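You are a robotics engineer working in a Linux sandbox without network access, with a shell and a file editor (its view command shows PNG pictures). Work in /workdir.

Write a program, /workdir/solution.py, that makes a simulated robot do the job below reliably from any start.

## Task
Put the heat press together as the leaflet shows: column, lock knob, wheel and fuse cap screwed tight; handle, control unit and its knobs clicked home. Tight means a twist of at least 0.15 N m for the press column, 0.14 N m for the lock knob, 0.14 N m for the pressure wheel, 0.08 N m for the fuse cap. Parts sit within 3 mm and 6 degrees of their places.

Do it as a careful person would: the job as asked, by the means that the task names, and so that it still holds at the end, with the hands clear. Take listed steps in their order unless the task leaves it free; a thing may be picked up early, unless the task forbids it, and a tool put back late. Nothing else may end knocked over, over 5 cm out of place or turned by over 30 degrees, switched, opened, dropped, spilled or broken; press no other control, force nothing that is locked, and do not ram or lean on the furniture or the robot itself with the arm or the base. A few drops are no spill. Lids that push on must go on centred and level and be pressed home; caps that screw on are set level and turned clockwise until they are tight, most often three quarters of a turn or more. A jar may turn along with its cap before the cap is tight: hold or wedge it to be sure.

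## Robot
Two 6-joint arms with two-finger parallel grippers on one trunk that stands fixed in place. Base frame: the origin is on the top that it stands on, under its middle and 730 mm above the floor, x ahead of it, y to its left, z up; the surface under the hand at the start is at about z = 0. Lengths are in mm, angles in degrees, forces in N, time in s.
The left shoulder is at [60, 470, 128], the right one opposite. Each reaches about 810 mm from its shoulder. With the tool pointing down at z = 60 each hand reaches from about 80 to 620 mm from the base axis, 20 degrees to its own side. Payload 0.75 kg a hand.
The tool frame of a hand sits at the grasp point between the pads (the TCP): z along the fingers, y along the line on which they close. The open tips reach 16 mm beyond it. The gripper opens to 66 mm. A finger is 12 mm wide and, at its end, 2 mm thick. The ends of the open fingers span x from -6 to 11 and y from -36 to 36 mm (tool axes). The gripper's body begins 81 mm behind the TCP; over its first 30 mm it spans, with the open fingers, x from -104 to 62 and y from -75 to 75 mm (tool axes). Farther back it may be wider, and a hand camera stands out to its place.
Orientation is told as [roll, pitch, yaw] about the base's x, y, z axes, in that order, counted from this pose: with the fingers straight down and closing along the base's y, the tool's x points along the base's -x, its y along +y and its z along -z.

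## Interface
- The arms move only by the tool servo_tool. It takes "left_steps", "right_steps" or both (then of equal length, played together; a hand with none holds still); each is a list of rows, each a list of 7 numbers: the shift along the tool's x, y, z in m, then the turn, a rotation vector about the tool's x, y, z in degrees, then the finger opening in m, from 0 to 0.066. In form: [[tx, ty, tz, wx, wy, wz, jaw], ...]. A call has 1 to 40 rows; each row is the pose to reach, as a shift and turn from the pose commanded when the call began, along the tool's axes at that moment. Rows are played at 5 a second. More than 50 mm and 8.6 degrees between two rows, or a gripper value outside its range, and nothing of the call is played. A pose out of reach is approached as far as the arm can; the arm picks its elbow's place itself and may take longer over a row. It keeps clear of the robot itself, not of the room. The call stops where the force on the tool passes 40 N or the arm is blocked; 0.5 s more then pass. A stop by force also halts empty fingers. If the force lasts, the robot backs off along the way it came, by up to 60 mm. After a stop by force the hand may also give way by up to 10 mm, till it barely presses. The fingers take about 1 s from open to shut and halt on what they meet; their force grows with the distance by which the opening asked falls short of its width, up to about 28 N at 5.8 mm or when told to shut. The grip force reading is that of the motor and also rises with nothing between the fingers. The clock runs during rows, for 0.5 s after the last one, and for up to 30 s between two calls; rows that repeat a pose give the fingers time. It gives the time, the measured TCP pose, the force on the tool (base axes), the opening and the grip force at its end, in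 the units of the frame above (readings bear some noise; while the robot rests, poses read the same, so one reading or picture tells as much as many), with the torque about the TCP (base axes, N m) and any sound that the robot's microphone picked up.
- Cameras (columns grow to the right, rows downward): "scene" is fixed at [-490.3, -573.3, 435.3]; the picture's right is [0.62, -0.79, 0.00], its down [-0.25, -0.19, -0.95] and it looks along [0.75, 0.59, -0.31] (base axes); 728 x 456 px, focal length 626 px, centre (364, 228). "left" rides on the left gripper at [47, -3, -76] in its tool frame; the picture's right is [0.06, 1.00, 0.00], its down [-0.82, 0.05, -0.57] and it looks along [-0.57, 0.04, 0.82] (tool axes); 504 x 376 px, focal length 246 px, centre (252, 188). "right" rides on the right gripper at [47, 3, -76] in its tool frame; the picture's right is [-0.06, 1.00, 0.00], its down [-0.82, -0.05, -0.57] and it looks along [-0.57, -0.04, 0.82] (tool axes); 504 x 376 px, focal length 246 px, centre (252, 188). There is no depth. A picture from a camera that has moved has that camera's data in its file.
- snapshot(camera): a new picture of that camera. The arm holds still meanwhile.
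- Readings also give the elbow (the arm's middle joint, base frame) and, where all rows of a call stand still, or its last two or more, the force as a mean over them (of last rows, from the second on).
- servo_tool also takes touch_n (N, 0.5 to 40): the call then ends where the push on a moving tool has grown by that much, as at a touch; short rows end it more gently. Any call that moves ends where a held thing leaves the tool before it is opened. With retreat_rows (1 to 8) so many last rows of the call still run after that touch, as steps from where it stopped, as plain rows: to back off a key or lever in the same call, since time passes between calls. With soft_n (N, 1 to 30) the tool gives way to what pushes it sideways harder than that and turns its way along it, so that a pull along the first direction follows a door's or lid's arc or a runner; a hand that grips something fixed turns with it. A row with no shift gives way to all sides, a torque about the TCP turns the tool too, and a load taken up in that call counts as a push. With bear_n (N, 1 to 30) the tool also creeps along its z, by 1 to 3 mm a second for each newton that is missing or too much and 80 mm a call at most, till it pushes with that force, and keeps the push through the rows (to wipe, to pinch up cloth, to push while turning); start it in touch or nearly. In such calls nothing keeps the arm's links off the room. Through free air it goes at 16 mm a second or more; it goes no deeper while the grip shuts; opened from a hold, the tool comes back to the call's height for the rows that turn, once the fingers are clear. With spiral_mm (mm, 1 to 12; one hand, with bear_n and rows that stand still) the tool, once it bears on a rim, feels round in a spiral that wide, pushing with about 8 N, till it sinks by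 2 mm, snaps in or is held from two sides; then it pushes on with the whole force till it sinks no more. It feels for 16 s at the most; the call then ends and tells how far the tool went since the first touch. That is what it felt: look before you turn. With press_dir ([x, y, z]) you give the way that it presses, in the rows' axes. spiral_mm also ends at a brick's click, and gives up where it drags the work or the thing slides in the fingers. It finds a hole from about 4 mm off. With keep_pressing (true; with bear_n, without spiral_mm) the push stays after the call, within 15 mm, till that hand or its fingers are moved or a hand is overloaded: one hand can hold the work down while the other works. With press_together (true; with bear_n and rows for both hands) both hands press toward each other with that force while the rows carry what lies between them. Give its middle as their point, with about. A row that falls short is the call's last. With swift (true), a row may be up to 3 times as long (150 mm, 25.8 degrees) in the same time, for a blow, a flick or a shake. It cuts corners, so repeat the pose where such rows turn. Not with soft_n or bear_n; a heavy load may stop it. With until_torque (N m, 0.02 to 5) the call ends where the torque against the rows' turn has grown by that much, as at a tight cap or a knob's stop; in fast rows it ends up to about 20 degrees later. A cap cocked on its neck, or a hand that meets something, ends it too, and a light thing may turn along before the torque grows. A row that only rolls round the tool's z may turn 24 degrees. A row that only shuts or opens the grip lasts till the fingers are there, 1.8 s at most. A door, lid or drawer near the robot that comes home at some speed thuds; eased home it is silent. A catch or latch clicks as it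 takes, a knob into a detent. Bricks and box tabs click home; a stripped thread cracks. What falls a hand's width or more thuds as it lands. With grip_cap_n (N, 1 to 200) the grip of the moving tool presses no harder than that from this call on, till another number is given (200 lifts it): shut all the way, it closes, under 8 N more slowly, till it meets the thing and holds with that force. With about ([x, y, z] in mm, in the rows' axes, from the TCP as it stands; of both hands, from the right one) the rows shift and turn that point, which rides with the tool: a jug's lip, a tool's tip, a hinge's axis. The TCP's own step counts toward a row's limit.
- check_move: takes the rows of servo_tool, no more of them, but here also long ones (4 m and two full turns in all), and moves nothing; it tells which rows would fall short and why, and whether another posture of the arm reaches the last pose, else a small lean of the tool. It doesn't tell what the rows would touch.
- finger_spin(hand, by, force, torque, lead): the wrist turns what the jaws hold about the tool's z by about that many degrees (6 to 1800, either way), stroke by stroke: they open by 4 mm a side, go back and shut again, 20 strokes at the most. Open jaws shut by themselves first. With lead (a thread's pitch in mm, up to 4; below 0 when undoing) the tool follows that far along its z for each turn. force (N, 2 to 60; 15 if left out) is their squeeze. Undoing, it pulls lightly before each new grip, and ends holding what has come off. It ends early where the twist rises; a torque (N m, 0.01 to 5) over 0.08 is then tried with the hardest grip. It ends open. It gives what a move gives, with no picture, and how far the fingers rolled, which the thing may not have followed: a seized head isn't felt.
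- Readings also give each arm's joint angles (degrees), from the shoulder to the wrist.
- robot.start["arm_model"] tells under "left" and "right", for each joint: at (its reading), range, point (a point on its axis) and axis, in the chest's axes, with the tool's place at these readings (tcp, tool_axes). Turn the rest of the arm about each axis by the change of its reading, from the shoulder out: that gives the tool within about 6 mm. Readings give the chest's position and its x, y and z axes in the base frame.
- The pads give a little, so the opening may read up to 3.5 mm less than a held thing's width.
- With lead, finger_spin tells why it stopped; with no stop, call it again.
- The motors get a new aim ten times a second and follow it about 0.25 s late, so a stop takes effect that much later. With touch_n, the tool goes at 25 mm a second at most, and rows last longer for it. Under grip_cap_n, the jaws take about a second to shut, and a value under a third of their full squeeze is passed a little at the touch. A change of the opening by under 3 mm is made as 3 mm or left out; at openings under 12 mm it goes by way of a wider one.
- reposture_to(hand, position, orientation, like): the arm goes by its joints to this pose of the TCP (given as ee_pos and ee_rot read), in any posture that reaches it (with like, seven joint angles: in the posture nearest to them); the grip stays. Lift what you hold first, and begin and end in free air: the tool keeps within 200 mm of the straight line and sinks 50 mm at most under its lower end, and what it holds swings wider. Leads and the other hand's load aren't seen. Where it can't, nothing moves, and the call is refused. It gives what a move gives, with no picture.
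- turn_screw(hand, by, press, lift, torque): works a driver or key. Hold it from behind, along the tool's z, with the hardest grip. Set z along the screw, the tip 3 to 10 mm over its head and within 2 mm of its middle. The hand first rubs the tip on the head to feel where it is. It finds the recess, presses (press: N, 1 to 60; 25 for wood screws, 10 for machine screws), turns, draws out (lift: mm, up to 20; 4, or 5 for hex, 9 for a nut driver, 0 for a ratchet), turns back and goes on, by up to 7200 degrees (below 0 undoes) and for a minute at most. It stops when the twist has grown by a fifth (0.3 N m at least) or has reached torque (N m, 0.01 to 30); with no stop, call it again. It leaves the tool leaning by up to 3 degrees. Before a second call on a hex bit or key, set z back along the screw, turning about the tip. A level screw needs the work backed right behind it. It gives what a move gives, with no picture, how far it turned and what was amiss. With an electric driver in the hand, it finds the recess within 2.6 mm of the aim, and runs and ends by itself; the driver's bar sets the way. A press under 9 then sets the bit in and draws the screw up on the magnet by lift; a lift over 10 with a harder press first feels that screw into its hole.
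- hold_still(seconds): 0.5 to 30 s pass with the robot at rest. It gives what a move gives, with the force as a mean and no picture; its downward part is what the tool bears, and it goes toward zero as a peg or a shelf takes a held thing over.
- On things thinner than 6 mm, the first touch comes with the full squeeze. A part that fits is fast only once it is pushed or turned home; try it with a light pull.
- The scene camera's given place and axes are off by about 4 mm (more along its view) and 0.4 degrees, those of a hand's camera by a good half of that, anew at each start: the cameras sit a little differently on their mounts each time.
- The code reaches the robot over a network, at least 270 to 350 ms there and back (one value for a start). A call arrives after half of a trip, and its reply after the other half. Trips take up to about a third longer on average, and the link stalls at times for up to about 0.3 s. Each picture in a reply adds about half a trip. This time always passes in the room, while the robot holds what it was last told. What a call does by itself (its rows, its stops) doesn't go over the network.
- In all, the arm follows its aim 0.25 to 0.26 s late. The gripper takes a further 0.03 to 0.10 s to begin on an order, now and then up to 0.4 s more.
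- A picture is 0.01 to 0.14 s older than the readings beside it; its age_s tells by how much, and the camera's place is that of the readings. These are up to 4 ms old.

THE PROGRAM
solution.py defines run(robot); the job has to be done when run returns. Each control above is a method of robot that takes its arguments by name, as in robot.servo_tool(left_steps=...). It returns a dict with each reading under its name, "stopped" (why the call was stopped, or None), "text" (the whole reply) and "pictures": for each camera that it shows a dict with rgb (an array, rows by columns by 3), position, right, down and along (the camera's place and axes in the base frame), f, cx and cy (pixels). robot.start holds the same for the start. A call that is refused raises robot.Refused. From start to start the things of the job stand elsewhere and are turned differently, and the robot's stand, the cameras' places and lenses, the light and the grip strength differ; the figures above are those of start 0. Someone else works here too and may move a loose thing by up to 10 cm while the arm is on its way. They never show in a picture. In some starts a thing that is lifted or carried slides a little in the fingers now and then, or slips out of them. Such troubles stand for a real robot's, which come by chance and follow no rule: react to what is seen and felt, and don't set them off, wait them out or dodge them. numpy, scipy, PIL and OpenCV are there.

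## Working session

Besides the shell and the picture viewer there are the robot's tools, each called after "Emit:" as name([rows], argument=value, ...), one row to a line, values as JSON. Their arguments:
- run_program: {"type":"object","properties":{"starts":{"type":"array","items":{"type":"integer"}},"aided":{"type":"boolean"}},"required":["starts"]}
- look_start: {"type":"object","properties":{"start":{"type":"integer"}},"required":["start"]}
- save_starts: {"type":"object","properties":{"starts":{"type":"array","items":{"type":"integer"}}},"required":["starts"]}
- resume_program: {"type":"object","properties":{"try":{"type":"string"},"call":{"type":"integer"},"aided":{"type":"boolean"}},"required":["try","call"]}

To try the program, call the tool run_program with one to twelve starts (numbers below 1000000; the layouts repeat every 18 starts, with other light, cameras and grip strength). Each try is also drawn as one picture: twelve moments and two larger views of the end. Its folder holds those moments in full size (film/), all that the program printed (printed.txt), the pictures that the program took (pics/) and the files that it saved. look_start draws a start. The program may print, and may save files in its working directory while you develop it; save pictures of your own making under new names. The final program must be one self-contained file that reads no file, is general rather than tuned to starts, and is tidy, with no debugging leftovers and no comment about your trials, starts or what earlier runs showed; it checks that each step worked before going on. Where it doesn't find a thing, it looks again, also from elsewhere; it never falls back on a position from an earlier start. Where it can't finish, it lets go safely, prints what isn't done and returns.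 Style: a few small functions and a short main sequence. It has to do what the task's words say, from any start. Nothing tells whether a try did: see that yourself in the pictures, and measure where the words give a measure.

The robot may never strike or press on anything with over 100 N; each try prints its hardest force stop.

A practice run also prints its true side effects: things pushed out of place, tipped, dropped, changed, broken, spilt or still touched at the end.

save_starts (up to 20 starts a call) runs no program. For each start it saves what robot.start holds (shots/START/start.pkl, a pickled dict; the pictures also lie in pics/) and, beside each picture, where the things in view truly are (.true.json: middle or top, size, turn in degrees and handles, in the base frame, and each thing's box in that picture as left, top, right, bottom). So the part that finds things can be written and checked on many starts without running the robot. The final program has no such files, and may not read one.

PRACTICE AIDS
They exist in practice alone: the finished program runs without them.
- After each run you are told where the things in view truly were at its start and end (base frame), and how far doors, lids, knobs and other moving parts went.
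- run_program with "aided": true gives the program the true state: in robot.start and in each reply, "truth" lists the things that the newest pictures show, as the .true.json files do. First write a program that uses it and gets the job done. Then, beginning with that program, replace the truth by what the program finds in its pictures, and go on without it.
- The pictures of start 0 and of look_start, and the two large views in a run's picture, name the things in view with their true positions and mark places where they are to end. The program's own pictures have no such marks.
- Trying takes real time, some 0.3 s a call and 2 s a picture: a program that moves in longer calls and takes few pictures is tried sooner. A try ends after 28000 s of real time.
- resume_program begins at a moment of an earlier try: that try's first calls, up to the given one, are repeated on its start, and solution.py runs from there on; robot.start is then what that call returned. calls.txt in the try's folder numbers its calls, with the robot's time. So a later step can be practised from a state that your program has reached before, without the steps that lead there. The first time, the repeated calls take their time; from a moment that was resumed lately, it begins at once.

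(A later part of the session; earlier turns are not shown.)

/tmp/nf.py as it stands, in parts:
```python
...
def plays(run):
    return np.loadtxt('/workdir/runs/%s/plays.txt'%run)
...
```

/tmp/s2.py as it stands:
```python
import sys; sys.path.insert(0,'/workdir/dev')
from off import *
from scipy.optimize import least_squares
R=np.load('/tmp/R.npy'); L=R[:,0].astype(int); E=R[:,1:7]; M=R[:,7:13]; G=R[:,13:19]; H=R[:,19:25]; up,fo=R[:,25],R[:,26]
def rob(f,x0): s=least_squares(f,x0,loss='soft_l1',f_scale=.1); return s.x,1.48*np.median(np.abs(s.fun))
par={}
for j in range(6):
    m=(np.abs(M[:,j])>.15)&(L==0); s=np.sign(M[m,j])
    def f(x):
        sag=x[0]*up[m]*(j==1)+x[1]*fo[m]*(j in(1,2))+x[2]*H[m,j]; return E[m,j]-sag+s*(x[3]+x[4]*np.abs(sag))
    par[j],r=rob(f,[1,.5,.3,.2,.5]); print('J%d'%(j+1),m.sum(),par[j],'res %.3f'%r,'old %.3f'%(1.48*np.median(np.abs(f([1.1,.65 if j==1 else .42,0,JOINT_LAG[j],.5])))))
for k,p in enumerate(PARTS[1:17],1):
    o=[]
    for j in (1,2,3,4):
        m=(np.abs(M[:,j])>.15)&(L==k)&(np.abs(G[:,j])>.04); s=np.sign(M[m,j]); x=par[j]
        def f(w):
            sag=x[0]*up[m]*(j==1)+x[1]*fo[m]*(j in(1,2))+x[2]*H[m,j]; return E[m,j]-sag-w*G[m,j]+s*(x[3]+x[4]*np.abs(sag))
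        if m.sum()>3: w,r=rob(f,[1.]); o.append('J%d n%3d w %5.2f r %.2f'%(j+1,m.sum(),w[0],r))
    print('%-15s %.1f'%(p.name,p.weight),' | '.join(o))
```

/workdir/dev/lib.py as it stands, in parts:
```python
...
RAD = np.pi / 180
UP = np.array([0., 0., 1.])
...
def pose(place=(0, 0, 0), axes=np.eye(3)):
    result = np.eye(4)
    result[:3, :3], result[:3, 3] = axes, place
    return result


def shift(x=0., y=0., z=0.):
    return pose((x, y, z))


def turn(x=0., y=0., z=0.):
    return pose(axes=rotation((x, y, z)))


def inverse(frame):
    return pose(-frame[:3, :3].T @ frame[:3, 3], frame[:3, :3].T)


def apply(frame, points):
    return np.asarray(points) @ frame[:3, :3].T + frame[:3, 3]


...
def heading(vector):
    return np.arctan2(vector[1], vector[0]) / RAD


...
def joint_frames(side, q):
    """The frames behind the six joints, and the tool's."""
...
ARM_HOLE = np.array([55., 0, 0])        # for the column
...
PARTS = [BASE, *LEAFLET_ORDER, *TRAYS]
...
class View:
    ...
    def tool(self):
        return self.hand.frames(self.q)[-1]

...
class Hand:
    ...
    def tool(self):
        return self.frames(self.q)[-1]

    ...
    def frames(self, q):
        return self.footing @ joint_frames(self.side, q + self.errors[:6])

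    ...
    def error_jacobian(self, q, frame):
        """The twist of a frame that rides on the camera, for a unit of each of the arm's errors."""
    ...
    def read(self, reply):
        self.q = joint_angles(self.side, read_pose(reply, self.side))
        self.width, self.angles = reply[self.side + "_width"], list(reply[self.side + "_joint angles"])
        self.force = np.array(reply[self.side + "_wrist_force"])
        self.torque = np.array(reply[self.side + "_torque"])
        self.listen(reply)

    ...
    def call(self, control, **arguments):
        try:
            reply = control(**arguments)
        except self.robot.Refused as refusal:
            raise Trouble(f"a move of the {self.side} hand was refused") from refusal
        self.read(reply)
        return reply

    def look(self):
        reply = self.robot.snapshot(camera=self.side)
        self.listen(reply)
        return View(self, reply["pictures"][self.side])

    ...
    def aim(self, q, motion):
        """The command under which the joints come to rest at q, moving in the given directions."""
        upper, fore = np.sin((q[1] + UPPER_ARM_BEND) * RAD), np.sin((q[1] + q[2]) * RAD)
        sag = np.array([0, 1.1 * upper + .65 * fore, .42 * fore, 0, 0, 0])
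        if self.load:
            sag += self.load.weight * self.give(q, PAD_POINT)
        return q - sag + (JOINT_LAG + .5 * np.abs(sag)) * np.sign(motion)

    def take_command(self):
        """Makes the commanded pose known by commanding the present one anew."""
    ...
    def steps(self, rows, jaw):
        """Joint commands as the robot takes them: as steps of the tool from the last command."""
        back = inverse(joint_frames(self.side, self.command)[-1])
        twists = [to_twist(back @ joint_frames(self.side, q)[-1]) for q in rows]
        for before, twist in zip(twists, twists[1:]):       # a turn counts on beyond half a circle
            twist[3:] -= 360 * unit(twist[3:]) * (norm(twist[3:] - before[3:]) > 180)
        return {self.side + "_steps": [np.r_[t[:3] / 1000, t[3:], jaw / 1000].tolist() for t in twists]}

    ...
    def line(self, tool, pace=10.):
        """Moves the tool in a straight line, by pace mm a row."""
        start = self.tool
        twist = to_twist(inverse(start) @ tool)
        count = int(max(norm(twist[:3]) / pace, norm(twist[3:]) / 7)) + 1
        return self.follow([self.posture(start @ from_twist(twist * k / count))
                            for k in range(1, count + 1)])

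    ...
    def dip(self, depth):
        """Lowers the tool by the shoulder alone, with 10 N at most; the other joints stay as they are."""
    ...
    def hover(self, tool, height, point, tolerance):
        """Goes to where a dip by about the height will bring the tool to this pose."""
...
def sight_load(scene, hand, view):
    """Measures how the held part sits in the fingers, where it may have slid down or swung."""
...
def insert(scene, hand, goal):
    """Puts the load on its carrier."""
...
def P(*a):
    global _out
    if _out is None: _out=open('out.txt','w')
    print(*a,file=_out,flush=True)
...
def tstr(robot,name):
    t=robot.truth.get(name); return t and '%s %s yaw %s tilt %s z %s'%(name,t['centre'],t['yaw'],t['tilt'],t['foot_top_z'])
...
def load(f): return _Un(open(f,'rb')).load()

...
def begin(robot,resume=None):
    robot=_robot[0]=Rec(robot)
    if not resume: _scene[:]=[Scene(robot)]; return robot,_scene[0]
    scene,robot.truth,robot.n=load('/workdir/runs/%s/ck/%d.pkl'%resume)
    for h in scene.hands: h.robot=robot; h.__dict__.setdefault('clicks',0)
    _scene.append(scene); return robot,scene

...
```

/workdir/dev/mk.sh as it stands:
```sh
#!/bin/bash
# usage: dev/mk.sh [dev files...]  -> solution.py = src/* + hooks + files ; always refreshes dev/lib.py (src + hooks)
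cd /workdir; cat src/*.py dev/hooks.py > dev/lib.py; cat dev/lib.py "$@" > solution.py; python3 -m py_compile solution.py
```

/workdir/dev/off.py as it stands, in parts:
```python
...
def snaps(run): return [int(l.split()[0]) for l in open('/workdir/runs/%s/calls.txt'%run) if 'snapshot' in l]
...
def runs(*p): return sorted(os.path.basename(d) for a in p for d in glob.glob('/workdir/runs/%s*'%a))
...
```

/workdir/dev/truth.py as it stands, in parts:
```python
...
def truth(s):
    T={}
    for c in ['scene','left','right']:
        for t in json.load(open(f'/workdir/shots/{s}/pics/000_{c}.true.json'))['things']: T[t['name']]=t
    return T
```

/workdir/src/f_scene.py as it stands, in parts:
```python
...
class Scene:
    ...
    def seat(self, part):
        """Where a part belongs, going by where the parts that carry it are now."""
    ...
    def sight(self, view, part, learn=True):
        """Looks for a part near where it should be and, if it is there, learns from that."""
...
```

```bash
cd /workdir && cat > dev/e15.py <<'E'
RESUME=('037_start45',764)
def spiral(hand,mm,force,n=10):
    hand.take_command()
    down=(joint_frames(hand.side,hand.command)[-1][:3,:3].T@-UP)
    down=hand.tool[:3,:3].T@-UP
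    r=hand.call(hand.robot.servo_tool,**hand.steps([hand.command]*n,hand.jaw),bear_n=force,spiral_mm=mm,press_dir=down.tolist())
    hand.command=None
def run(robot):
    robot,scene=begin(robot,RESUME)
    hand=next(h for h in scene.hands if h.load); part=hand.load
    view=hand.look(); sight_load(scene,hand,view)
    for g in part.bearers[::-1]: scene.sight(view,g)
    goal=pose(scene.seat(part)[:3,3])@turn(z=heading((hand.tool@hand.grasp)[:3,0]))
    for off in ((0,0),(2,0),(0,-3),(-3,1)):
        hand.hover(shift(*off,part.entry+2)@goal@inverse(hand.grasp),0,apply(hand.grasp,(0,0,0)),.5)
        P('before',(hand.tool@hand.grasp-goal)[:3,3])
        spiral(hand,5,6)
        P('after',(hand.tool@hand.grasp-goal)[:3,3],hand.force,hand.clicks)
        sight_load(scene,hand,hand.look()); P(tstr(robot,part.name))
        if hand.clicked: break
        hand.line(shift(z=part.entry+4-(hand.tool@hand.grasp-goal)[2,3])@hand.tool,pace=3)
        sight_load(scene,hand,hand.look())
    print(open('out.txt').read())
E
dev/mk.sh dev/e15.py
```

```text
(no output)
```

Emit:
resume_program(try="037_start45", call=764, aided=true)

```text
start 45: the program ran to its end; ended at 1797 s after 12 calls; force stops 0; side effects: lp lever is still touched; picture: runs/038_start45/film.png
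truly, at the start (base frame, mm): heat press base middle [346.0, 66.0, 25.0], turned -93.0 degrees; lower platen middle [232.0, 392.0, 15.0], turned -90.0 degrees; silicone pad middle [315.0, 392.0, 11.0], turned -90.0 degrees; heater head middle [403.0, 362.0, 54.0], turned -87.0 degrees; coil spring middle [245.0, 300.0, 18.0], turned -143.0 degrees; spacer tube middle [130.0, 322.0, 40.0], turned 145.0 degrees; press arm middle [475.0, 367.0, 18.0], turned 0.0 degrees; fuse middle [385.0, -335.0, 21.0], turned -90.0 degrees; press column middle [465.0, 248.0, 73.0], turned -90.0 degrees; lock knob middle [270.0, -229.0, 17.0], turned 8.0 degrees; pressure wheel middle [121.0, -140.0, 12.0], turned -79.0 degrees; handle grip middle [132.0, -354.0, 13.0], turned -116.0 degrees; control unit middle [425.0, -175.0, 34.0], turned -90.0 degrees; heat knob middle [474.0, -86.0, 8.0], turned -93.0 degrees; time knob middle [318.0, -281.0, 13.0], turned 56.0 degrees; fuse cap middle [376.0, -420.0, 7.0], turned -117.0 degrees
truly, at the end (base frame, mm): heat press base middle [346.0, 66.0, 25.0], turned -93.0 degrees; lower platen middle [303.0, 108.0, 50.0], turned 88.0 degrees; silicone pad middle [304.0, 108.0, 62.0], turned 88.0 degrees; heater head middle [303.0, 110.0, 117.0], turned -94.0 degrees; coil spring middle [303.0, 109.0, 111.0], turned 153.0 degrees; spacer tube middle [413.0, 103.0, 85.0], turned -5.0 degrees; press arm middle [358.0, 107.0, 137.0], turned -94.0 degrees; press column middle [413.0, 103.0, 99.0], turned -106.0 degrees; lock knob middle [413.0, 103.0, 162.0], turned 30.0 degrees; pressure wheel middle [303.0, 110.0, 162.0], turned -38.0 degrees; handle rod middle [358.0, 107.0, 175.0], turned 159.0 degrees; handle grip middle [132.0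, -354.0, 13.0], turned -116.0 degrees; control unit middle [425.0, -175.0, 34.0], turned -90.0 degrees; fuse cap middle [376.0, -420.0, 7.0], turned -117.0 degrees; heat press leaflet middle [615.0, 45.0, 133.0], turned -90.0 degrees; platen tray middle [350.0, 340.0, 10.0], turned -90.0 degrees
 765 load handle rod q0.82 n88 d[ 0.5 -0.2 -0.  -0.2 -0.4 -0.1] err [ 0.8  7.5 -0.5] tilt 1/0.3
 765 see base q0.00 n0 d[0. 0. 0. 0. 0. 0.] err [-0.2  5.6 -0.5] tilt 0/0.1
 765 see press arm q0.89 n71 d[ 0.1  0.7  0.3 -0.  -0.1  0.1] err [-0.7  5.8  0.8] tilt 0/0.3
   settle 0.8 1.3 0.4
before [-0.52 -0.13 25.38]
   [775 servo_tool t=1796.2] the right tool went since the first touch: [0.4, 1.1, -2.1] / heard: snap / stopped in row 10 (right hand): it sank and bears again, or is held from two sides; the commanded pose is now the measured one
after [ 3.27  5.58 -1.97] [-1.4 -2.8 -0.2] 1
 776 load handle rod q0.78 n54 d[-0.3 -0.5  0.  -0.3  0.3 -0.1] err [ 1.4  7.9 -1.8] tilt 0/3.4
handle rod [358.0, 107.0, 175.0] yaw 159.0 tilt 0 z [132.0, 217.0]
```

```bash
cd /workdir && python3 - <<'E'
s=open('dev/e15.py').read()
s=s.replace("((0,0),(2,0),(0,-3),(-3,1))","((3,0),(0,-3),(-3,0),(0,3),(2,2))").replace("spiral(hand,5,6)","spiral(hand,5,2)").replace("part.entry+2)@goal@inverse(hand.grasp),0,apply(hand.grasp,(0,0,0)),.5)","part.entry)@goal@inverse(hand.grasp),6,apply(hand.grasp,(0,0,0)),.5); hand.dip((hand.tool@hand.grasp-goal)[2,3]-part.entry)")
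s=s.replace("        if hand.clicked: break\n","        hand.clicks=0\n")
s=s.replace("print(open('out.txt').read())","print(''.join(l for l in open('out.txt') if 'settle' not in l and 'see' not in l).replace('; the commanded pose is now the measured one',''))")
open('dev/e15.py','w').write(s)
E
dev/mk.sh dev/e15.py
```

```text
(no output)
```

Emit:
resume_program(try="037_start45", call=764, aided=true)

```text
start 45: the program ran to its end; ended at 2002 s after 88 calls; force stops 0; side effects: lp lever is still touched; lp spring does not stay where it was left; lp heater does not stay where it was left; lp wheel does not stay where it was left; picture: runs/039_start45/film.png
truly, at the start (base frame, mm): heat press base middle [346.0, 66.0, 25.0], turned -93.0 degrees; lower platen middle [232.0, 392.0, 15.0], turned -90.0 degrees; silicone pad middle [315.0, 392.0, 11.0], turned -90.0 degrees; heater head middle [403.0, 362.0, 54.0], turned -87.0 degrees; coil spring middle [245.0, 300.0, 18.0], turned -143.0 degrees; spacer tube middle [130.0, 322.0, 40.0], turned 145.0 degrees; press arm middle [475.0, 367.0, 18.0], turned 0.0 degrees; fuse middle [385.0, -335.0, 21.0], turned -90.0 degrees; press column middle [465.0, 248.0, 73.0], turned -90.0 degrees; lock knob middle [270.0, -229.0, 17.0], turned 8.0 degrees; pressure wheel middle [121.0, -140.0, 12.0], turned -79.0 degrees; handle grip middle [132.0, -354.0, 13.0], turned -116.0 degrees; control unit middle [425.0, -175.0, 34.0], turned -90.0 degrees; heat knob middle [474.0, -86.0, 8.0], turned -93.0 degrees; time knob middle [318.0, -281.0, 13.0], turned 56.0 degrees; fuse cap middle [376.0, -420.0, 7.0], turned -117.0 degrees
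truly, at the end (base frame, mm): heat press base middle [346.0, 66.0, 25.0], turned -93.0 degrees; lower platen middle [303.0, 108.0, 50.0], turned 87.0 degrees; silicone pad middle [303.0, 109.0, 62.0], turned 87.0 degrees; heater head middle [306.0, 127.0, 122.0], turned -102.0 degrees; spacer tube middle [413.0, 103.0, 85.0], turned -6.0 degrees; press arm middle [360.0, 115.0, 144.0], turned -103.0 degrees; lock knob middle [413.0, 103.0, 162.0], turned 30.0 degrees; pressure wheel middle [306.0, 127.0, 167.0], turned -46.0 degrees; handle rod middle [359.0, 115.0, 181.0], turned 151.0 degrees; handle grip middle [132.0, -354.0, 13.0], turned -116.0 degrees; control unit middle [425.0, -175.0, 34.0], turned -90.0 degrees; fuse cap middle [376.0, -420.0, 7.0], turned -117.0 degrees; heat press leaflet middle [615.0, 45.0, 133.0], turned -90.0 degrees; platen tray middle [350.0, 340.0, 10.0], turned -90.0 degrees; control tray middle [350.0, -250.0, 13.0], turned -90.0 degrees
 765 load handle rod q0.83 n88 d[ 0.5 -0.2 -0.  -0.2 -0.4 -0.1] err [ 0.8  7.5 -0.5] tilt 1/0.3
before [ 2.88 -0.84 16.66]
   [775 servo_tool t=1792.9] the right tool went since the first touch: [-0.7, 2.4, -16.9] / stopped in row 10 (right hand): it sank and bears again, or is held from two sides
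after [ 2.75  4.33 -0.26] [ -7.5 -14.3  -8.4] 0
 776 load handle rod q0.93 n57 d[-0.2 -0.2 -0.  -0.2  0.2 -0.1] err [ 0.9  8.3 -1. ] tilt 3/0.9
handle rod [359.0, 107.0, 176.0] yaw 159.0 tilt 3 z [133.0, 219.0]
 779 load handle rod q0.90 n88 d[-2.1  0.1 -0.   0.1  1.8  0. ] err [ 0.5  7.1 -1. ] tilt 3/1.4
before [ 0.47 -3.89 16.21]
   [792 servo_tool t=1838.2] the right tool went since the first touch: [0.3, -6.3, -1.6]
after [ 2.01 -6.9  14.87] [3.1 3.9 5.8] 0
 793 load handle rod q0.73 n76 d[-0.4  0.4 -0.   0.3  0.4  0.1] err [ 0.4  6.7 -2.9] tilt 1/1.5
handle rod [358.0, 97.0, 193.0] yaw 161.0 tilt 1 z [150.0, 235.0]
 796 load handle rod q0.82 n82 d[ 0.8  0.5  0.   0.5 -0.7  0.1] err [ 0.7  6.6 -3.1] tilt 1/1.8
before [-3.19 -0.6  14.63]
   [812 servo_tool t=1890.8] the right tool went since the first touch: [4.7, -1.9, -19.1] / heard: snap / stopped in row 10 (right hand): it sank and bears again, or is held from two sides
after [-1.17 -0.17 -4.25] [ 5.6 12.9  8. ] 1
 813 load handle rod q0.71 n51 d[-0.2 -1.   0.  -0.5  0.1 -0.2] err [ 0.   5.7 -4. ] tilt 1/1.6
handle rod [358.0, 105.0, 175.0] yaw 161.0 tilt 1 z [132.0, 217.0]
 816 load handle rod q0.69 n61 d[-0.   0.2  0.  -0.   0.  -0. ] err [-1.   5.1 -4.1] tilt 1/2.8
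before [-1.54 -0.51 -2.25]
   [830 servo_tool t=1942.6] the right tool went since the first touch: [1.4, 5.8, -0.2]
after [ 1.66  7.16 -3.66] [-2.6 -2.8 17.8] 0
 831 load handle rod q0.77 n51 d[-0.2 -0.1  0.  -0.1  0.2 -0. ] err [ 0.7  6.2 -4.5] tilt 3/3.5
handle rod [359.0, 115.0, 176.0] yaw 154.0 tilt 3 z [133.0, 218.0]
 834 load handle rod q0.73 n58 d[ 0.  -0.1  0.  -0.   0.  -0. ] err [-0.4  5.9 -3.2] tilt 2/5.8
before [ 0.03  1.24 -3.29]
   [848 servo_tool t=1995.4] the right tool went since the first touch: [1.7, 6.9, -0.6]
after [ 3.63 11.44 -4.69] [-11.9 -19.4   4.8] 0
 849 load handle rod q0.75 n50 d[-0.3 -0.3  0.  -0.2  0.3 -0.1] err [ 1.   7.5 -4.4] tilt 2/0.9
handle rod [360.0, 116.0, 175.0] yaw 152.0 tilt 2 z [133.0, 218.0]
   SLID 0.711864406779661 0.8301886792452831
 852 load handle rod q0.83 n52 d[ 8.  -0.   0.5 -0.1 -7.  -0.2] err [ 2.   9.7 -4.3] tilt 1/4.1
```

```bash
cd /workdir; cat > dev/e16.py <<'E'
RESUME=('037_start46',626)
def spiral(hand,mm,force,n=10):
    hand.take_command()
    down=hand.tool[:3,:3].T@-UP
    r=hand.call(hand.robot.servo_tool,**hand.steps([hand.command]*n,hand.jaw),bear_n=force,spiral_mm=mm,press_dir=down.tolist())
    hand.command=None
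def run(robot):
    robot,scene=begin(robot,RESUME)
    hand=next(h for h in scene.hands if h.load); part=hand.load
    view=hand.look(); sight_load(scene,hand,view)
    for g in part.bearers[::-1]: scene.sight(view,g)
    goal=scene.seat(part)
    def where(t): P(t,apply(hand.tool@hand.grasp,[ARM_HOLE,-ARM_HOLE]).ravel()-apply(goal,[ARM_HOLE,-ARM_HOLE]).ravel(),tstr(robot,part.name),robot.truth['heater head']['centre'])
    for off in ((0,0),(-1.5,-1),(-1,2),(0,-2)):
        hand.hover(shift(*off,45)@goal@inverse(hand.grasp),0,apply(hand.grasp,ARM_HOLE),.8)
        hand.hover(shift(*off,28)@goal@inverse(hand.grasp),6,apply(hand.grasp,ARM_HOLE),.6); hand.dip((hand.tool@hand.grasp-goal)[2,3]-29)
        where('before')
        spiral(hand,4,2)
        sight_load(scene,hand,hand.look()); where('after')
        hand.line(shift(z=48-(hand.tool@hand.grasp-goal)[2,3])@hand.tool,pace=3)
        sight_load(scene,hand,hand.look())
    print(''.join(l for l in open('out.txt') if 'settle' not in l and 'see' not in l).replace('; the commanded pose is now the measured one',''))
E
dev/mk.sh dev/e16.py
```

```text
(no output)
```

Emit:
resume_program(try="037_start46", call=626, aided=true)

```text
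start 46: the program ran to its end; ended at 1594 s after 93 calls; force stops 1, the hardest at 41 N; side effects: lp arm is still touched; picture: runs/040_start46/film.png
truly, at the start (base frame, mm): heat press base middle [366.0, 57.0, 25.0], turned 99.0 degrees; lower platen middle [232.0, 392.0, 15.0], turned -90.0 degrees; silicone pad middle [315.0, 392.0, 11.0], turned -90.0 degrees; heater head middle [400.0, 392.0, 54.0], turned -90.0 degrees; coil spring middle [313.0, 309.0, 18.0], turned 6.0 degrees; spacer tube middle [284.0, 248.0, 45.0], turned 10.0 degrees; press arm middle [475.0, 367.0, 18.0], turned 0.0 degrees; fuse middle [376.0, -327.0, 21.0], turned -90.0 degrees; press column middle [465.0, 248.0, 73.0], turned -90.0 degrees; pressure wheel middle [235.0, -129.0, 17.0], turned 107.0 degrees; handle rod middle [451.0, -327.0, 48.0], turned -90.0 degrees; handle grip middle [218.0, -245.0, 18.0], turned 8.0 degrees; control unit middle [415.0, -167.0, 34.0], turned -90.0 degrees; heat knob middle [304.0, -163.0, 13.0], turned -90.0 degrees; fuse cap middle [302.0, -322.0, 12.0], turned 128.0 degrees; control tray middle [340.0, -243.0, 13.0], turned -90.0 degrees
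truly, at the end (base frame, mm): heat press base middle [366.0, 57.0, 25.0], turned 99.0 degrees; lower platen middle [417.0, 24.0, 50.0], turned 98.0 degrees; silicone pad middle [417.0, 24.0, 62.0], turned -82.0 degrees; heater head middle [418.0, 21.0, 117.0], turned 97.0 degrees; coil spring middle [418.0, 20.0, 111.0], turned -16.0 degrees; spacer tube middle [308.0, 7.0, 85.0], turned 3.0 degrees; press arm middle [364.0, 13.0, 182.0], turned 97.0 degrees; fuse middle [376.0, -327.0, 21.0], turned -90.0 degrees; press column middle [308.0, 7.0, 99.0], turned -142.0 degrees; pressure wheel middle [235.0, -129.0, 17.0], turned 107.0 degrees; handle grip middle [218.0, -245.0, 18.0], turned 8.0 degrees; control unit middle [415.0, -167.0, 34.0], turned -90.0 degrees; fuse cap middle [302.0, -322.0, 12.0], turned 128.0 degrees; heat press leaflet middle [615.0, 45.0, 133.0], turned -90.0 degrees; control tray middle [340.0, -243.0, 13.0], turned -90.0 degrees; platen tray middle [350.0, 340.0, 10.0], turned -90.0 degrees
 [364.0, 15.0, 163.0] yaw 97.0 tilt 0 z [149.0, 176.0] [420.0, 21.0, 117.0]
   [643 servo_tool t=1436.1] the left tool went since the first touch: [-2.5, 0.3, -22.9] / stopped in row 10 (left hand): it sank and bears again, or is held from two sides
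 644 load press arm q0.94 n202 d[ 0.3 -0.   0.1  0.1 -1.2 -0.5] err [-8.9 -1.9  0.7] tilt 2/1.9
after [-1.02 -0.05  1.92 -1.24  1.6   1.4 ] press arm [362.0, 15.0, 138.0] yaw 98.0 tilt 2 z [124.0, 152.0] [417.0, 22.0, 117.0]
 647 load press arm q0.95 n212 d[-0.   0.   0.   0.1  0.   0. ] err [-9.4 -1.9  1.7] tilt 2/2.4
before [ 0.06  0.21 25.82  0.04  0.3  27.06] press arm [364.0, 14.0, 163.0] yaw 97.0 tilt 1 z [149.0, 176.0] [417.0, 22.0, 117.0]
   [663 servo_tool t=1478.4] the left tool went since the first touch: [-0.7, -0.3, -7.5] / stopped in row 10 (left hand): it sank and bears again, or is held from two sides
 664 load press arm q0.86 n204 d[ 1.2  0.   0.2  0.2 -5.9 -0.3] err [-9.6 -1.6  1.7] tilt 5/5.4
after [-0.58 -0.52 22.32 -1.12  0.59 13.1 ] press arm [364.0, 14.0, 153.0] yaw 97.0 tilt 5 z [133.0, 173.0] [418.0, 21.0, 117.0]
 667 load press arm q0.95 n213 d[-0.1  0.1  0.   0.2  0.1 -0. ] err [-9.4 -1.4  0.5] tilt 5/5.0
before [ 0.45  2.93 27.24  0.45  2.88 28.  ] press arm [364.0, 17.0, 164.0] yaw 97.0 tilt 1 z [149.0, 178.0] [417.0, 21.0, 117.0]
   [688 servo_tool t=1529.9] the left tool went since the first touch: [-2.8, -2.5, -25.6] / stopped in row 10 (left hand): it sank and bears again, or is held from two sides
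 689 load press arm q0.86 n184 d[ 0.5  0.   0.1  0.3 -2.9 -0. ] err [-10.   -1.8   0.5] tilt 2/1.7
after [-1.16  0.02  1.73 -1.35  1.49  1.09] press arm [363.0, 15.0, 138.0] yaw 98.0 tilt 2 z [124.0, 152.0] [417.0, 22.0, 117.0]
 692 load press arm q0.74 n211 d[-0.1  0.1  0.   0.3  0.1  0. ] err [-9.8 -1.3  0.8] tilt 2/1.6
before [ 2.7  -2.78 26.37  2.54 -1.62 27.82] press arm [366.0, 12.0, 163.0] yaw 97.0 tilt 1 z [149.0, 177.0] [418.0, 21.0, 117.0]
   [715 servo_tool t=1586.8] the left tool went since the first touch: [-3.7, 2.2, -8.2] / stopped in row 10 (left hand): it sank and bears again, or is held from two sides
   SLID 0.48050342300285553 0.6965811965811965
 716 load press arm q0.70 n233 d[ 1.6 -0.   0.2 -0.3 -7.6  0.3] err [-9.9 -1.6  1.2] tilt 5/4.8
after [-0.89 -0.58 22.72 -1.31 -0.16 13.72] press arm [364.0, 14.0, 154.0] yaw 97.0 tilt 5 z [135.0, 174.0] [418.0, 20.0, 117.0]
 719 load press arm q0.60 n242 d[ 0.   0.   0.   0.1 -0.2 -0. ] err [-10.3  -1.3   0.8] tilt 6/5.3
```

```bash
cd /workdir; cat > /tmp/s3.py <<'E'
import sys; sys.path.insert(0,'/workdir/dev')
from off import *
sc=load('runs/037_start46/ck/%d.pkl'%(snaps('037_start46')[0]-1))[0]
R=[]
for ri,run in enumerate(runs('036','037')):
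    A=np.loadtxt('runs/%s/plays.txt'%run)
    for a,b in zip(A,A[1:]):
        h=sc.hands[int(b[1]>0)]; c0,c,q=b[3:9],b[9:15],b[15:21]
        d=c0-c
        if a[1]==b[1] and abs(d[1])<1e-3 and abs(d[5])<1e-3 and .15<np.abs(d[3:5]).max()<1.2:
            h.load=PARTS[int(b[2])] if b[2] else None
            sag=q-h.aim(q,0)
            for j in (3,4):
                if abs(d[j])>.1:
                    s=np.sign(d[j]); want=(c+sag-a[15:21])[j]*s
                    R.append((j,b[2],ri,b[1],q[2],q[4],abs(sag[j]),want,(q-c-sag)[j]*s,s*np.sign(sag[j])))
R=np.array(R)
def st(m): return '%4d %5.2f/%.2f'%(m.sum(),np.median(R[m,8]),1.48*np.median(np.abs(R[m,8]-np.median(R[m,8])))) if m.sum()>4 else ' '*15
for j in (3,4):
    J=R[:,0]==j; print('J',j+1,'by q3 (cols <55,<70,<90,more)')
    for lo,hi in((-1,.02),(.02,.2),(.2,.45),(.45,9)):
      for sg in ((0,) if lo<0 else (1,-1)):
        m=J&(R[:,6]>lo)&(R[:,6]<=hi)&((R[:,9]==sg)|(sg==0)); print(' sag',hi,sg,' | '.join(st(m&(R[:,4]>a)&(R[:,4]<=b)) for a,b in((0,55),(55,70),(70,90),(90,200))))
    print(' by run/hand',' '.join('%.2f'%np.median(R[m,8]) for r in range(18) for s in(-1,1) if (m:=J&(R[:,2]==r)&(R[:,3]==s)&(R[:,6]<.2)).sum()>8))
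    print(' by want',' | '.join(st(J&(R[:,6]<.2)&(R[:,7]>a)&(R[:,7]<=b)) for a,b in((0,.1),(.1,.2),(.2,.4),(.4,9))))
E
python3 /tmp/s3.py
```

```text
J 4 by q3 (cols <55,<70,<90,more)
 sag 0.02 0  393 -0.02/0.14 |  897 -0.06/0.18 |  384 -0.02/0.14 |  308 -0.01/0.17
 sag 0.2 1   62 -0.08/0.14 |   76 -0.02/0.11 |   41 -0.02/0.14 |   20 -0.14/0.04
 sag 0.2 -1   43  0.11/0.12 |   78  0.08/0.12 |   45  0.07/0.11 |   14 -0.02/0.20
 sag 0.45 1   11 -0.17/0.11 |   40 -0.11/0.15 |   25 -0.13/0.08 |    8 -0.06/0.06
 sag 0.45 -1    6  0.23/0.27 |   15  0.27/0.17 |                 |                
 sag 9 1  363 -0.48/0.20 |  283 -0.30/0.23 |  171 -0.55/0.24 |  152 -0.32/0.31
 sag 9 -1                 |    7  0.97/0.08 |    6  0.98/0.29 |   10  0.80/0.40
 by run/hand 0.02 0.03 0.01 -0.11 -0.00 0.00 0.01 -0.05 0.03 -0.08 0.00 -0.01 0.01 -0.13 0.05 -0.09 0.04 -0.05 0.01 -0.07 -0.02 -0.07 0.01 0.01 -0.00 -0.13 0.00 0.01 -0.08 -0.05 0.07 -0.05 0.01 -0.06
 by want  581  0.03/0.12 |  866 -0.03/0.15 |  693 -0.07/0.22 |  194 -0.21/0.28
J 5 by q3 (cols <55,<70,<90,more)
 sag 0.02 0  494  0.05/0.24 |  986  0.04/0.21 |  489  0.07/0.16 |  365  0.05/0.17
 sag 0.2 1  168  0.04/0.24 |  158  0.04/0.16 |   80  0.07/0.15 |   40  0.07/0.14
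 sag 0.2 -1  143  0.18/0.23 |  121  0.10/0.15 |   69  0.14/0.12 |   32  0.11/0.11
 sag 0.45 1   13  0.07/0.15 |   60  0.10/0.22 |                 |   32  0.05/0.15
 sag 0.45 -1   12  0.28/0.12 |   44  0.24/0.14 |                 |   20  0.29/0.07
 sag 9 1                 |                 |                 |   25  0.00/0.17
 sag 9 -1                 |                 |                 |   12  0.32/0.04
 by run/hand 0.07 0.05 0.05 0.02 0.03 0.13 0.02 0.04 0.02 0.00 0.12 0.13 0.03 0.04 0.10 0.06 0.11 0.03 0.08 0.01 0.07 -0.03 0.03 0.13 0.06 -0.01 0.08 0.02 0.13 0.01 0.04 -0.01 0.09 0.01
 by want  681  0.06/0.18 | 1091  0.05/0.19 | 1183  0.07/0.21 |  187  0.08/0.20
```

```bash
cd /workdir && cat >> /tmp/s3.py <<'E'
print()
for k in (1,2,3,4,5,7,12):
    o=[]
    for j in (3,4):
        m=(R[:,0]==j)&(R[:,1]==k)&(R[:,6]>.03)
        if m.sum()<8: continue
        sag,s=R[m,6],R[m,9]; y=R[m,8]-(-.03,.05)[j-3]+s*sag-.5*sag
        ok=R[m,8]>-R[m,7]+.05    # it did move
        X=np.c_[s*sag,-sag][ok]; w=np.linalg.lstsq(X,y[ok],rcond=None)[0]
        w1=np.linalg.lstsq(X[:,:1]+.15*X[:,1:],y[ok],rcond=None)[0]
        o.append('J%d n %3d/%3d sag %.2f weight %.2f (%.2f) extra %.2f'%(j+1,ok.sum(),m.sum(),np.median(sag),w[0]*PARTS[k].weight,w1[0]*PARTS[k].weight,w[1]))
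    print('%-13s'%PARTS[k].name,PARTS[k].weight,' | '.join(o))
E
python3 /tmp/s3.py | tail -8; python3 /tmp/s2.py | cut -c1-150 | head -20
```

```text
press column  2 J4 n  65/ 91 sag 0.08 weight 0.29 (0.18) extra -0.35 | J5 n  76/ 84 sag 0.30 weight 1.61 (1.60) extra 0.00
spacer tube   0.7 J4 n  28/ 30 sag 0.07 weight 0.34 (0.46) extra -0.25 | J5 n  35/ 41 sag 0.07 weight 0.96 (0.92) extra -0.14
lower platen  2 J4 n 201/422 sag 1.15 weight 0.87 (0.57) extra 0.23 | J5 n 271/298 sag 0.15 weight 1.30 (1.30) extra 0.13
silicone pad  0.5 J4 n  22/ 24 sag 0.08 weight 0.59 (0.30) extra -1.62
heater head   2 J4 n  34/ 56 sag 0.09 weight 0.53 (0.64) extra -0.09 | J5 n  25/ 26 sag 0.11 weight 2.08 (2.11) extra -0.38
press arm     2 J4 n 400/685 sag 1.31 weight 0.96 (0.64) extra 0.21 | J5 n 361/449 sag 0.07 weight 1.35 (1.32) extra -0.14
control unit  1.5 J4 n  95/124 sag 0.13 weight 0.56 (0.64) extra -0.12 | J5 n  52/ 58 sag 0.06 weight 1.56 (1.49) extra -0.36
J1 4117 [1.   0.5  0.3  0.15 0.5 ] res 0.135 old 0.136
J2 6821 [-0.3  -0.31 15.43  0.34  0.58] res 0.270 old 0.337
J3 7290 [1.   0.09 2.99 0.18 0.58] res 0.297 old 0.321
J4 2013 [ 1.   26.38 -0.02  0.11 11.46] res 0.176 old 0.198
J5 5907 [1.   4.25 0.64 0.16 2.18] res 0.265 old 0.296
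J6 5802 [  1.   -19.64  -2.2    0.29  -2.25] res 0.210 old 0.212
press column    2.0 J2 n 51 w  7.57 r 0.31 | J3 n 52 w  3.18 r 0.27 | J5 n 18 w  2.23 r 0.28
spacer tube     0.7 J2 n 42 w  2.03 r 0.31 | J3 n 48 w  1.90 r 0.20 | J4 n 12 w  0.33 r 0.23 | J5 n 26 w  0.95 r 0.25
lower platen    2.0 J2 n105 w  5.01 r 0.37 | J3 n120 w  3.33 r 0.26 | J4 n 66 w  0.75 r 0.18 | J5 n 59 w  1.13 r 0.21
silicone pad    0.5 J2 n 39 w  2.60 r 0.22 | J3 n 40 w  2.23 r 0.22 | J4 n  4 w  0.84 r 0.12
heater head     2.0 J2 n 40 w  5.55 r 0.29 | J3 n 40 w  3.63 r 0.23 | J4 n  4 w  0.78 r 0.04 | J5 n 11 w  0.08 r 0.20
coil spring     0.0 J2 n 37 w  0.22 r 0.24 | J3 n 39 w  1.53 r 0.28 | J4 n  6 w  0.11 r 0.20 | J5 n 13 w -0.28 r 0.24
press arm       2.0 J2 n 77 w  8.84 r 0.40 | J3 n 80 w  3.37 r 0.46 | J4 n 41 w  1.01 r 0.21 | J5 n 28 w  1.80 r 0.33
pressure wheel  0.0 J2 n 30 w  2.38 r 0.37 | J3 n 28 w  2.79 r 0.38 | J4 n 12 w  0.59 r 0.13 | J5 n 28 w -0.30 r 0.21
lock knob       0.0 J2 n 40 w  2.61 r 0.37 | J3 n 40 w  1.67 r 0.34 | J4 n 18 w  0.39 r 0.09 | J5 n 32 w  0.01 r 0.27
handle rod      0.0 J2 n 34 w  1.92 r 0.26 | J3 n 32 w  2.69 r 0.29 | J4 n 13 w  0.44 r 0.27 | J5 n 34 w  0.44 r 0.17
handle grip     0.0 J2 n 31 w  1.24 r 0.36 | J3 n 32 w  0.92 r 0.26 | J4 n 27 w  0.36 r 0.33 | J5 n 26 w  0.56 r 0.16
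control unit    1.5 J2 n113 w  5.62 r 0.44 | J3 n114 w  0.43 r 0.36 | J4 n 13 w  0.32 r 0.21 | J5 n 30 w  1.84 r 0.34
fuse            0.0 J2 n 54 w  1.51 r 0.33 | J3 n 49 w  2.00 r 0.30 | J4 n 13 w  0.50 r 0.27 | J5 n 33 w -0.06 r 0.33
time knob       0.0 J2 n 53 w  2.29 r 0.31 | J3 n 51 w  1.11 r 0.36 | J4 n 25 w  0.67 r 0.21 | J5 n 41 w  0.65 r 0.22
```

```bash
cd /workdir && cat > /tmp/s4.py <<'E'
import sys; sys.path.insert(0,'/workdir/dev')
from off import *
sc=load('runs/037_start46/ck/%d.pkl'%(snaps('037_start46')[0]-1))[0]
R=[]
for run in runs('037'):
    A=np.loadtxt('runs/%s/plays.txt'%run)
    for b in A[::2]:
        h=sc.hands[int(b[1]>0)]; c,q=b[9:15],b[15:21]
        J=h.error_jacobian(q,pose(h.frames(q)[-1][:3,3]))[:,:6]
        tau=b[21:24]@J[:3]/RAD/1000+b[24:27]@J[3:]
        R.append((*(q-c),*tau))
R=np.array(R)
for j in range(6):
    m=np.abs(R[:,j])>np.percentile(np.abs(R[:,j]),80)
    p=np.polyfit(R[m,j],R[m,6+j],1); print(j+1,'give %.2f'%(1/p[0]),'off %.2f'%p[1],'res %.3f'%np.std(R[m,6+j]-np.polyval(p,R[m,j])))
E
python3 /tmp/s4.py; cat dev/pushes.py; python3 dev/pushes.py 'fuse' 037 | cut -c1-230 | head -60
```

```text
1 give 0.43 off -0.02 res 0.968
2 give 0.34 off -6.91 res 1.721
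3 give 0.20 off -2.21 res 2.376
4 give 1.20 off -0.00 res 0.398
5 give -2.58 off -0.45 res 2.376
6 give 7.78 off 0.01 res 0.063
import sys,re,glob
# dev/pushes.py 'part regex' RUNS : compact push log per attempt
for d in sorted(sum((glob.glob('/workdir/runs/%s*'%a) for a in sys.argv[2:]),[])):
    on=False;o='';k=0
    for l in open(d+'/out.txt'):
        if l.startswith('#####'):
            on=bool(re.match('##### (%s) (left|right)'%sys.argv[1],l)) and l.split()[-1]=='True'
            if on: o+=' #%s/%s'%(l.split()[1],l.split()[-2])
        elif not on: continue
        elif l.startswith('   push'):
            v=[float(x) for x in re.findall(r'-?\d+\.?\d*',l)]; o+=(' |' if v[0]==4 else '')+' %.1f'%-v[6]+('(%.0f)'%(v[4]**2+v[5]**2)**.5 if v[4]**2+v[5]**2>2 else '')
        elif l.startswith('   press '): o+=' PRESS'+l.split()[-1]
        elif l.startswith('   home'): o+=' =%s %.0f'%('Y' if 'True' in l else 'N',float(l.split()[-1]))
        elif 'peck' in l: o+=' p'+l.split()[4]
        elif 'snap' in l and 'heard' in l: o+=' SNAP'
        elif 'stopped' in l: o+=' STOP'
    print(d.split('/')[-1].replace('_start',':'),o[:420])
037:38  #fuse/40 p3.5 p-0.7 0.8(17) 1.5(14) 1.8(30) 1.7(18) 0.7(30) 0.2(16) 0.0(31) 0.3(30) 0.0(36) -0.7(34) STOP PRESS0 0.6(5) -0.4(9) -0.7(18) -0.8(14) -0.9(20) -1.0(17) -0.2(18) -0.3(21) -1.0(20) -1.2(17) -1.4(21) -1.3(22) -1.3
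037:43  #fuse/0 p1.6 -0.1(16) -0.2(11) -0.3(10) -0.3(11) -0.3(15) 0.1(13) -0.0(17) -0.1(23) -0.1(20) 0.0(21) -0.1(17) 0.0(20) PRESS0 0.7(5) 0.4(6) 0.2(5) -0.2(16) -0.5(19) -0.6(17) -0.5(16) -0.4(20) -0.5(22) -0.4(22) -0.5(22) -0.6
037:45  #fuse/10 p1.3 -0.1(6) -0.0(10) 0.3(16) 1.0(13) 1.1(17) 0.6(17) 0.6(17) 0.3(28) 0.2(26) 0.0(26) -0.1(27) PRESS10 0.5(4) 0.8(6) -1.1(18) -1.3(19) -1.3(15) -0.8(19) -0.3(19) -0.3(17) -0.3(17) -0.2(24) 0.0(31) 0.0(26) 0.1(27) 
037:46  #fuse/30 p1.3 0.4(27) 0.4(18) 0.5(28) 1.0(17) 1.5(15) 2.0(20) 1.9(24) 1.9(19) 1.7(26) 1.6(18) PRESS0 -0.1(6) -0.8(5) -1.3(5) -1.3(7) -2.0(9) -2.0(11) -2.3(11) -2.2(10) -2.5(12) -2.4(13) -2.5(19) -3.0(23) -3.4(25) -3.4(22) 
037:48  #fuse/0 p0.8 0.0(8) 0.1(13) 0.4(13) 0.3(14) 0.3(16) 0.7(19) 0.6(17) 0.6(18) 0.4(18) 0.5(20) PRESS0 0.8(5) 0.8(5) 1.1(5) 0.6(5) 0.3(20) 0.3(17) 0.4(16) 0.4(14) 0.4(18) 0.6(16) 0.7(19) 0.8(16) 0.6(20) 0.8(26) 0.8(23) 0.8(25)
037:49  #fuse/40 p5.2 p1.7 0.8(17) 1.2(12) 1.0(17) 0.6(16) 1.1(14) 1.1(17) 0.9(24) 1.4(26) | 1.4(28) | 1.4(19) | 1.5(23) | 1.4(23) | 1.4(24) PRESS0 0.4(6) -1.5(6) -2.9(9) -3.8(15) -4.4(16) -4.4(17) -4.3(19) -4.0(18) -3.7(18) -3.5(
037:50  #fuse/20 p2.5 p-0.5 0.8(9) 0.9(13) 1.3(16) 1.3(13) 1.6(13) 1.5(20) 1.5(17) 1.3(22) 1.3(25) 1.2(29) 1.4(27) 1.3(27) 1.2(28) PRESS0 -0.9(5) -1.4(6) -0.5(4) -1.4(7) -3.3(11) -4.3(15) -5.2(19) -5.2(9) -5.2(21) -5.0(14) -4.8(20
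037:51  #fuse/0 p1.2 -0.6(12) -0.5(10) -0.5(11) -0.6(12) -0.6(13) 0.1(15) 0.2(15) 0.1(18) 0.2(17) 0.3(19) 0.3(18) -0.0(18) PRESS0 0.8(5) 0.8(3) -0.1(6) 0.1(5) -0.4(6) -1.0(16) -1.3(18) -1.3(14) -1.1(17) -0.8(18) -0.8(19) -0.9(21) 
037:52  #fuse/0 p0.1 -0.1(9) -0.1(14) 0.2(13) 0.3(14) 0.2(18) 0.4(17) 0.4(18) 0.3(19) 0.4(16) 0.5(17) 0.9(19) 0.8(22) 0.8(27) 0.8(32) PRESS0 1.3(3) 1.2(5) 1.1(6) 1.0(6) 0.4(18) 0.3(17) 0.2(18) 0.0(19) 0.1(17) 0.4(15) 0.6(18) 0.6(1
037:53  #fuse/0 p0.7 -0.3(16) -0.3(12) -0.4(11) -0.0(11) -0.0(15) -0.0(18) -0.1(17) -0.2(16) -0.2(24) -0.2(27) -0.2(19) PRESS0 -0.5(4) -0.5(6) -0.4(5) -0.9(13) -1.4(18) -1.4(7) -1.4(14) -0.8(17) -0.5(17) -0.4(14) -0.4(13) -0.3(16)
```

```bash
cd /workdir && python3 - <<'E'
s=open('dev/pushes.py').read()
s=s.replace("""o+=(' |' if v[0]==4 else '')+' %.1f'%-v[6]+('(%.0f)'%(v[4]**2+v[5]**2)**.5 if v[4]**2+v[5]**2>2 else '')""","""o+=(' |' if v[2]==-4 and v[0]==0==v[1] else '')+' %.0f'%v[8]+('(%.0f)'%(v[6]**2+v[7]**2)**.5 if v[6]**2+v[7]**2>2.2 else '')""").replace("[:420]","[:900]")
open('dev/pushes.py','w').write(s)
E
python3 dev/pushes.py 'fuse' 037
```

```text
037:38  #fuse/40 p3.5 p-0.7 | 14 13(2) 12(2) 11(2) 9(3) 8(3) 8(3) 7(3) 5(4) 3(5) STOP PRESS0 | 25 20 20 20 20 20 16(2) 15(2) 11(3) 8(3) 6(3) 2(3) 2(3) 2(3) 2(3) 2(3) STOP | 23(2) 17 12 7 3 2 2 2 =N 1
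037:43  #fuse/0 p1.6 | 15 15 14 14 14 12 11 11 10 10 6 6 PRESS0 | 29 24 18 17 17 17 17 17 16 16 15 14 10 6 2 2 2 2 STOP | 30 25 19 14 6 2 2 2 2 =N 1
037:45  #fuse/10 p1.3 | 16 16 15 13(2) 13(2) 10(2) 9(2) 4(2) 2(2) 1 -0 PRESS10 | 24(3) 18(4) 14 14 14 13(1) 13(2) 12(2) 12(2) 12(2) 11(2) 10(2) 10(2) 9(2) 9(2) 8(2) 7(2) | 22(4) 15(4) 8(2) 7 7 7 6 6 =N 5 PRESS10 | 25(4) 19(2) 10(2) 6 6 6 6 5 5 4 4 4 3 2 2 STOP | 22(4) 16(2) 8(2) 2 2 2 2 =N 1
037:46  #fuse/30 p1.3 | 14 14 14 14(2) 12(3) 10(4) 9(4) 9(3) 8(3) 7(3) PRESS0 | 28 24 21 17(2) 16(2) 15(2) 14(3) 14(3) 12(4) 12(4) 12(4) 10(4) 9(5) 9(5) 8(5) 8(5) 8(6) 7(6) 6(6) 6(6) | 25(2) 20 16(2) 15(2) 14(3) 13(3) 13(3) 11(4) 10(4) =N 10 PRESS0 | 26 23 19 18 18(1) 18 17 7(6) 6(6) 6(6) 5(7) 5(7) STOP | 26 22 18 16 16 16 16 =N 15 PRESS0 | 27 23 20 17 16 16 16 15(1) 15(2) 12(2) 10(2) 8(2) 7(2) 6(2) 4(2) 2(2) 2(2) 2(2) 2(2) 2(2) STOP | 24(2) 20(2) 16 13 11 7 5 2 2 2 2 =N 1
037:48  #fuse/0 p0.8 | 15 15 13 11 11 7 6 6 2 -1 PRESS0 | 28 22 17 13 12 12 11 11 10 10 9 6 3 2 2 2 2 2 STOP | 24 19 14 9 5 2 2 2 2 =N 1
037:49  #fuse/40 p5.2 p1.7 | 16 12(3) 11(3) 11(3) 11(3) 10(3) 10(3) 9(3) 7(4) 2(6) 1(7) 0(7) -1(7) PRESS0 | 21 16(2) 14(4) 9(5) 8(6) 8(6) 7(5) 7(5) 7(5) 7(5) 6(5) 2(7) 2(7) 2(7) 1(7) -5(9) | 24(2) 18(2) 15(2) 10(4) 7(6) 6(6) 6(6) 6(6) =N 5 PRESS0 | 23(2) 17(2) 14(3) 13(4) 13(4) 11(4) 11(4) 10(5) 9(5) 9(5) 9(5) 8(5) 8(6) 7(6) 7(6) 5(6) 5(6) STOP | 24 19(2) 16(3) 15(3) 15(3) 14(4) 13(4) 13(4) =N 12 PRESS0 | 25 22 22 22(2) 22(2) 22(2) 21 21 19(2) 19(2) 18(2) 17(2) 16(2) 15(3) 15(3) 11(3) 5(4) 1(4) STOP | 25 19 13 7 2 2 2 2 =N 2
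037:50  #fuse/20 p2.5 p-0.5 | 14 14 11(2) 11(2) 9(2) 8(2) 7(2) 6(2) 6(2) 3(2) 2(2) 2(2) 1(2) PRESS0 | 26 22(2) 16(2) 13(2) 9(4) 7(5) 6(6) 5(6) 5(6) 5(6) 5(6) 4(6) 3(7) 2(7) 1(7) 1(7) 0(7) STOP | 26 21 14 12 12(2) 12(2) 11 10(1) 9(2) =N 8 PRESS0 | 25 20(2) 14(2) 10 9 9 7 7 5(2) 5(2) 2(2) 2(2) 2(2) 2(2) 2(2) 2(2) STOP | 25 21 17 10(2) 5 2 2 2 2 =N 1
037:51  #fuse/0 p1.2 | 15 14 14 13 13 11 10 9 8 5 1 -1 PRESS0 | 28 23 19 15 12 10 9(1) 9(1) 8 7 6 5 5 5 5 4 3 2 2 2 STOP | 25(2) 22 18 15 10 6 2 2 2 2 =N 1
037:52  #fuse/0 p0.1 | 14 14 12 11 11 10 9 8 7 6 3 1 1 0 PRESS0 | 24 20 16 12 12 11 11 9 8 6 5 3 2 2 2 2 2 2 2 STOP | 25(2) 21(2) 16 13 9 5 2 2 2 2 =N 1
037:53  #fuse/0 p0.7 | 13 13 13 11 11 7 4 2 1 1 1 PRESS0 | 26 21 17 13 10 8 8 6 5 5 3 3 1 1 1 1 1 1 STOP | 28 21 17 12 7 3 2 2 2 1 =N 1
```

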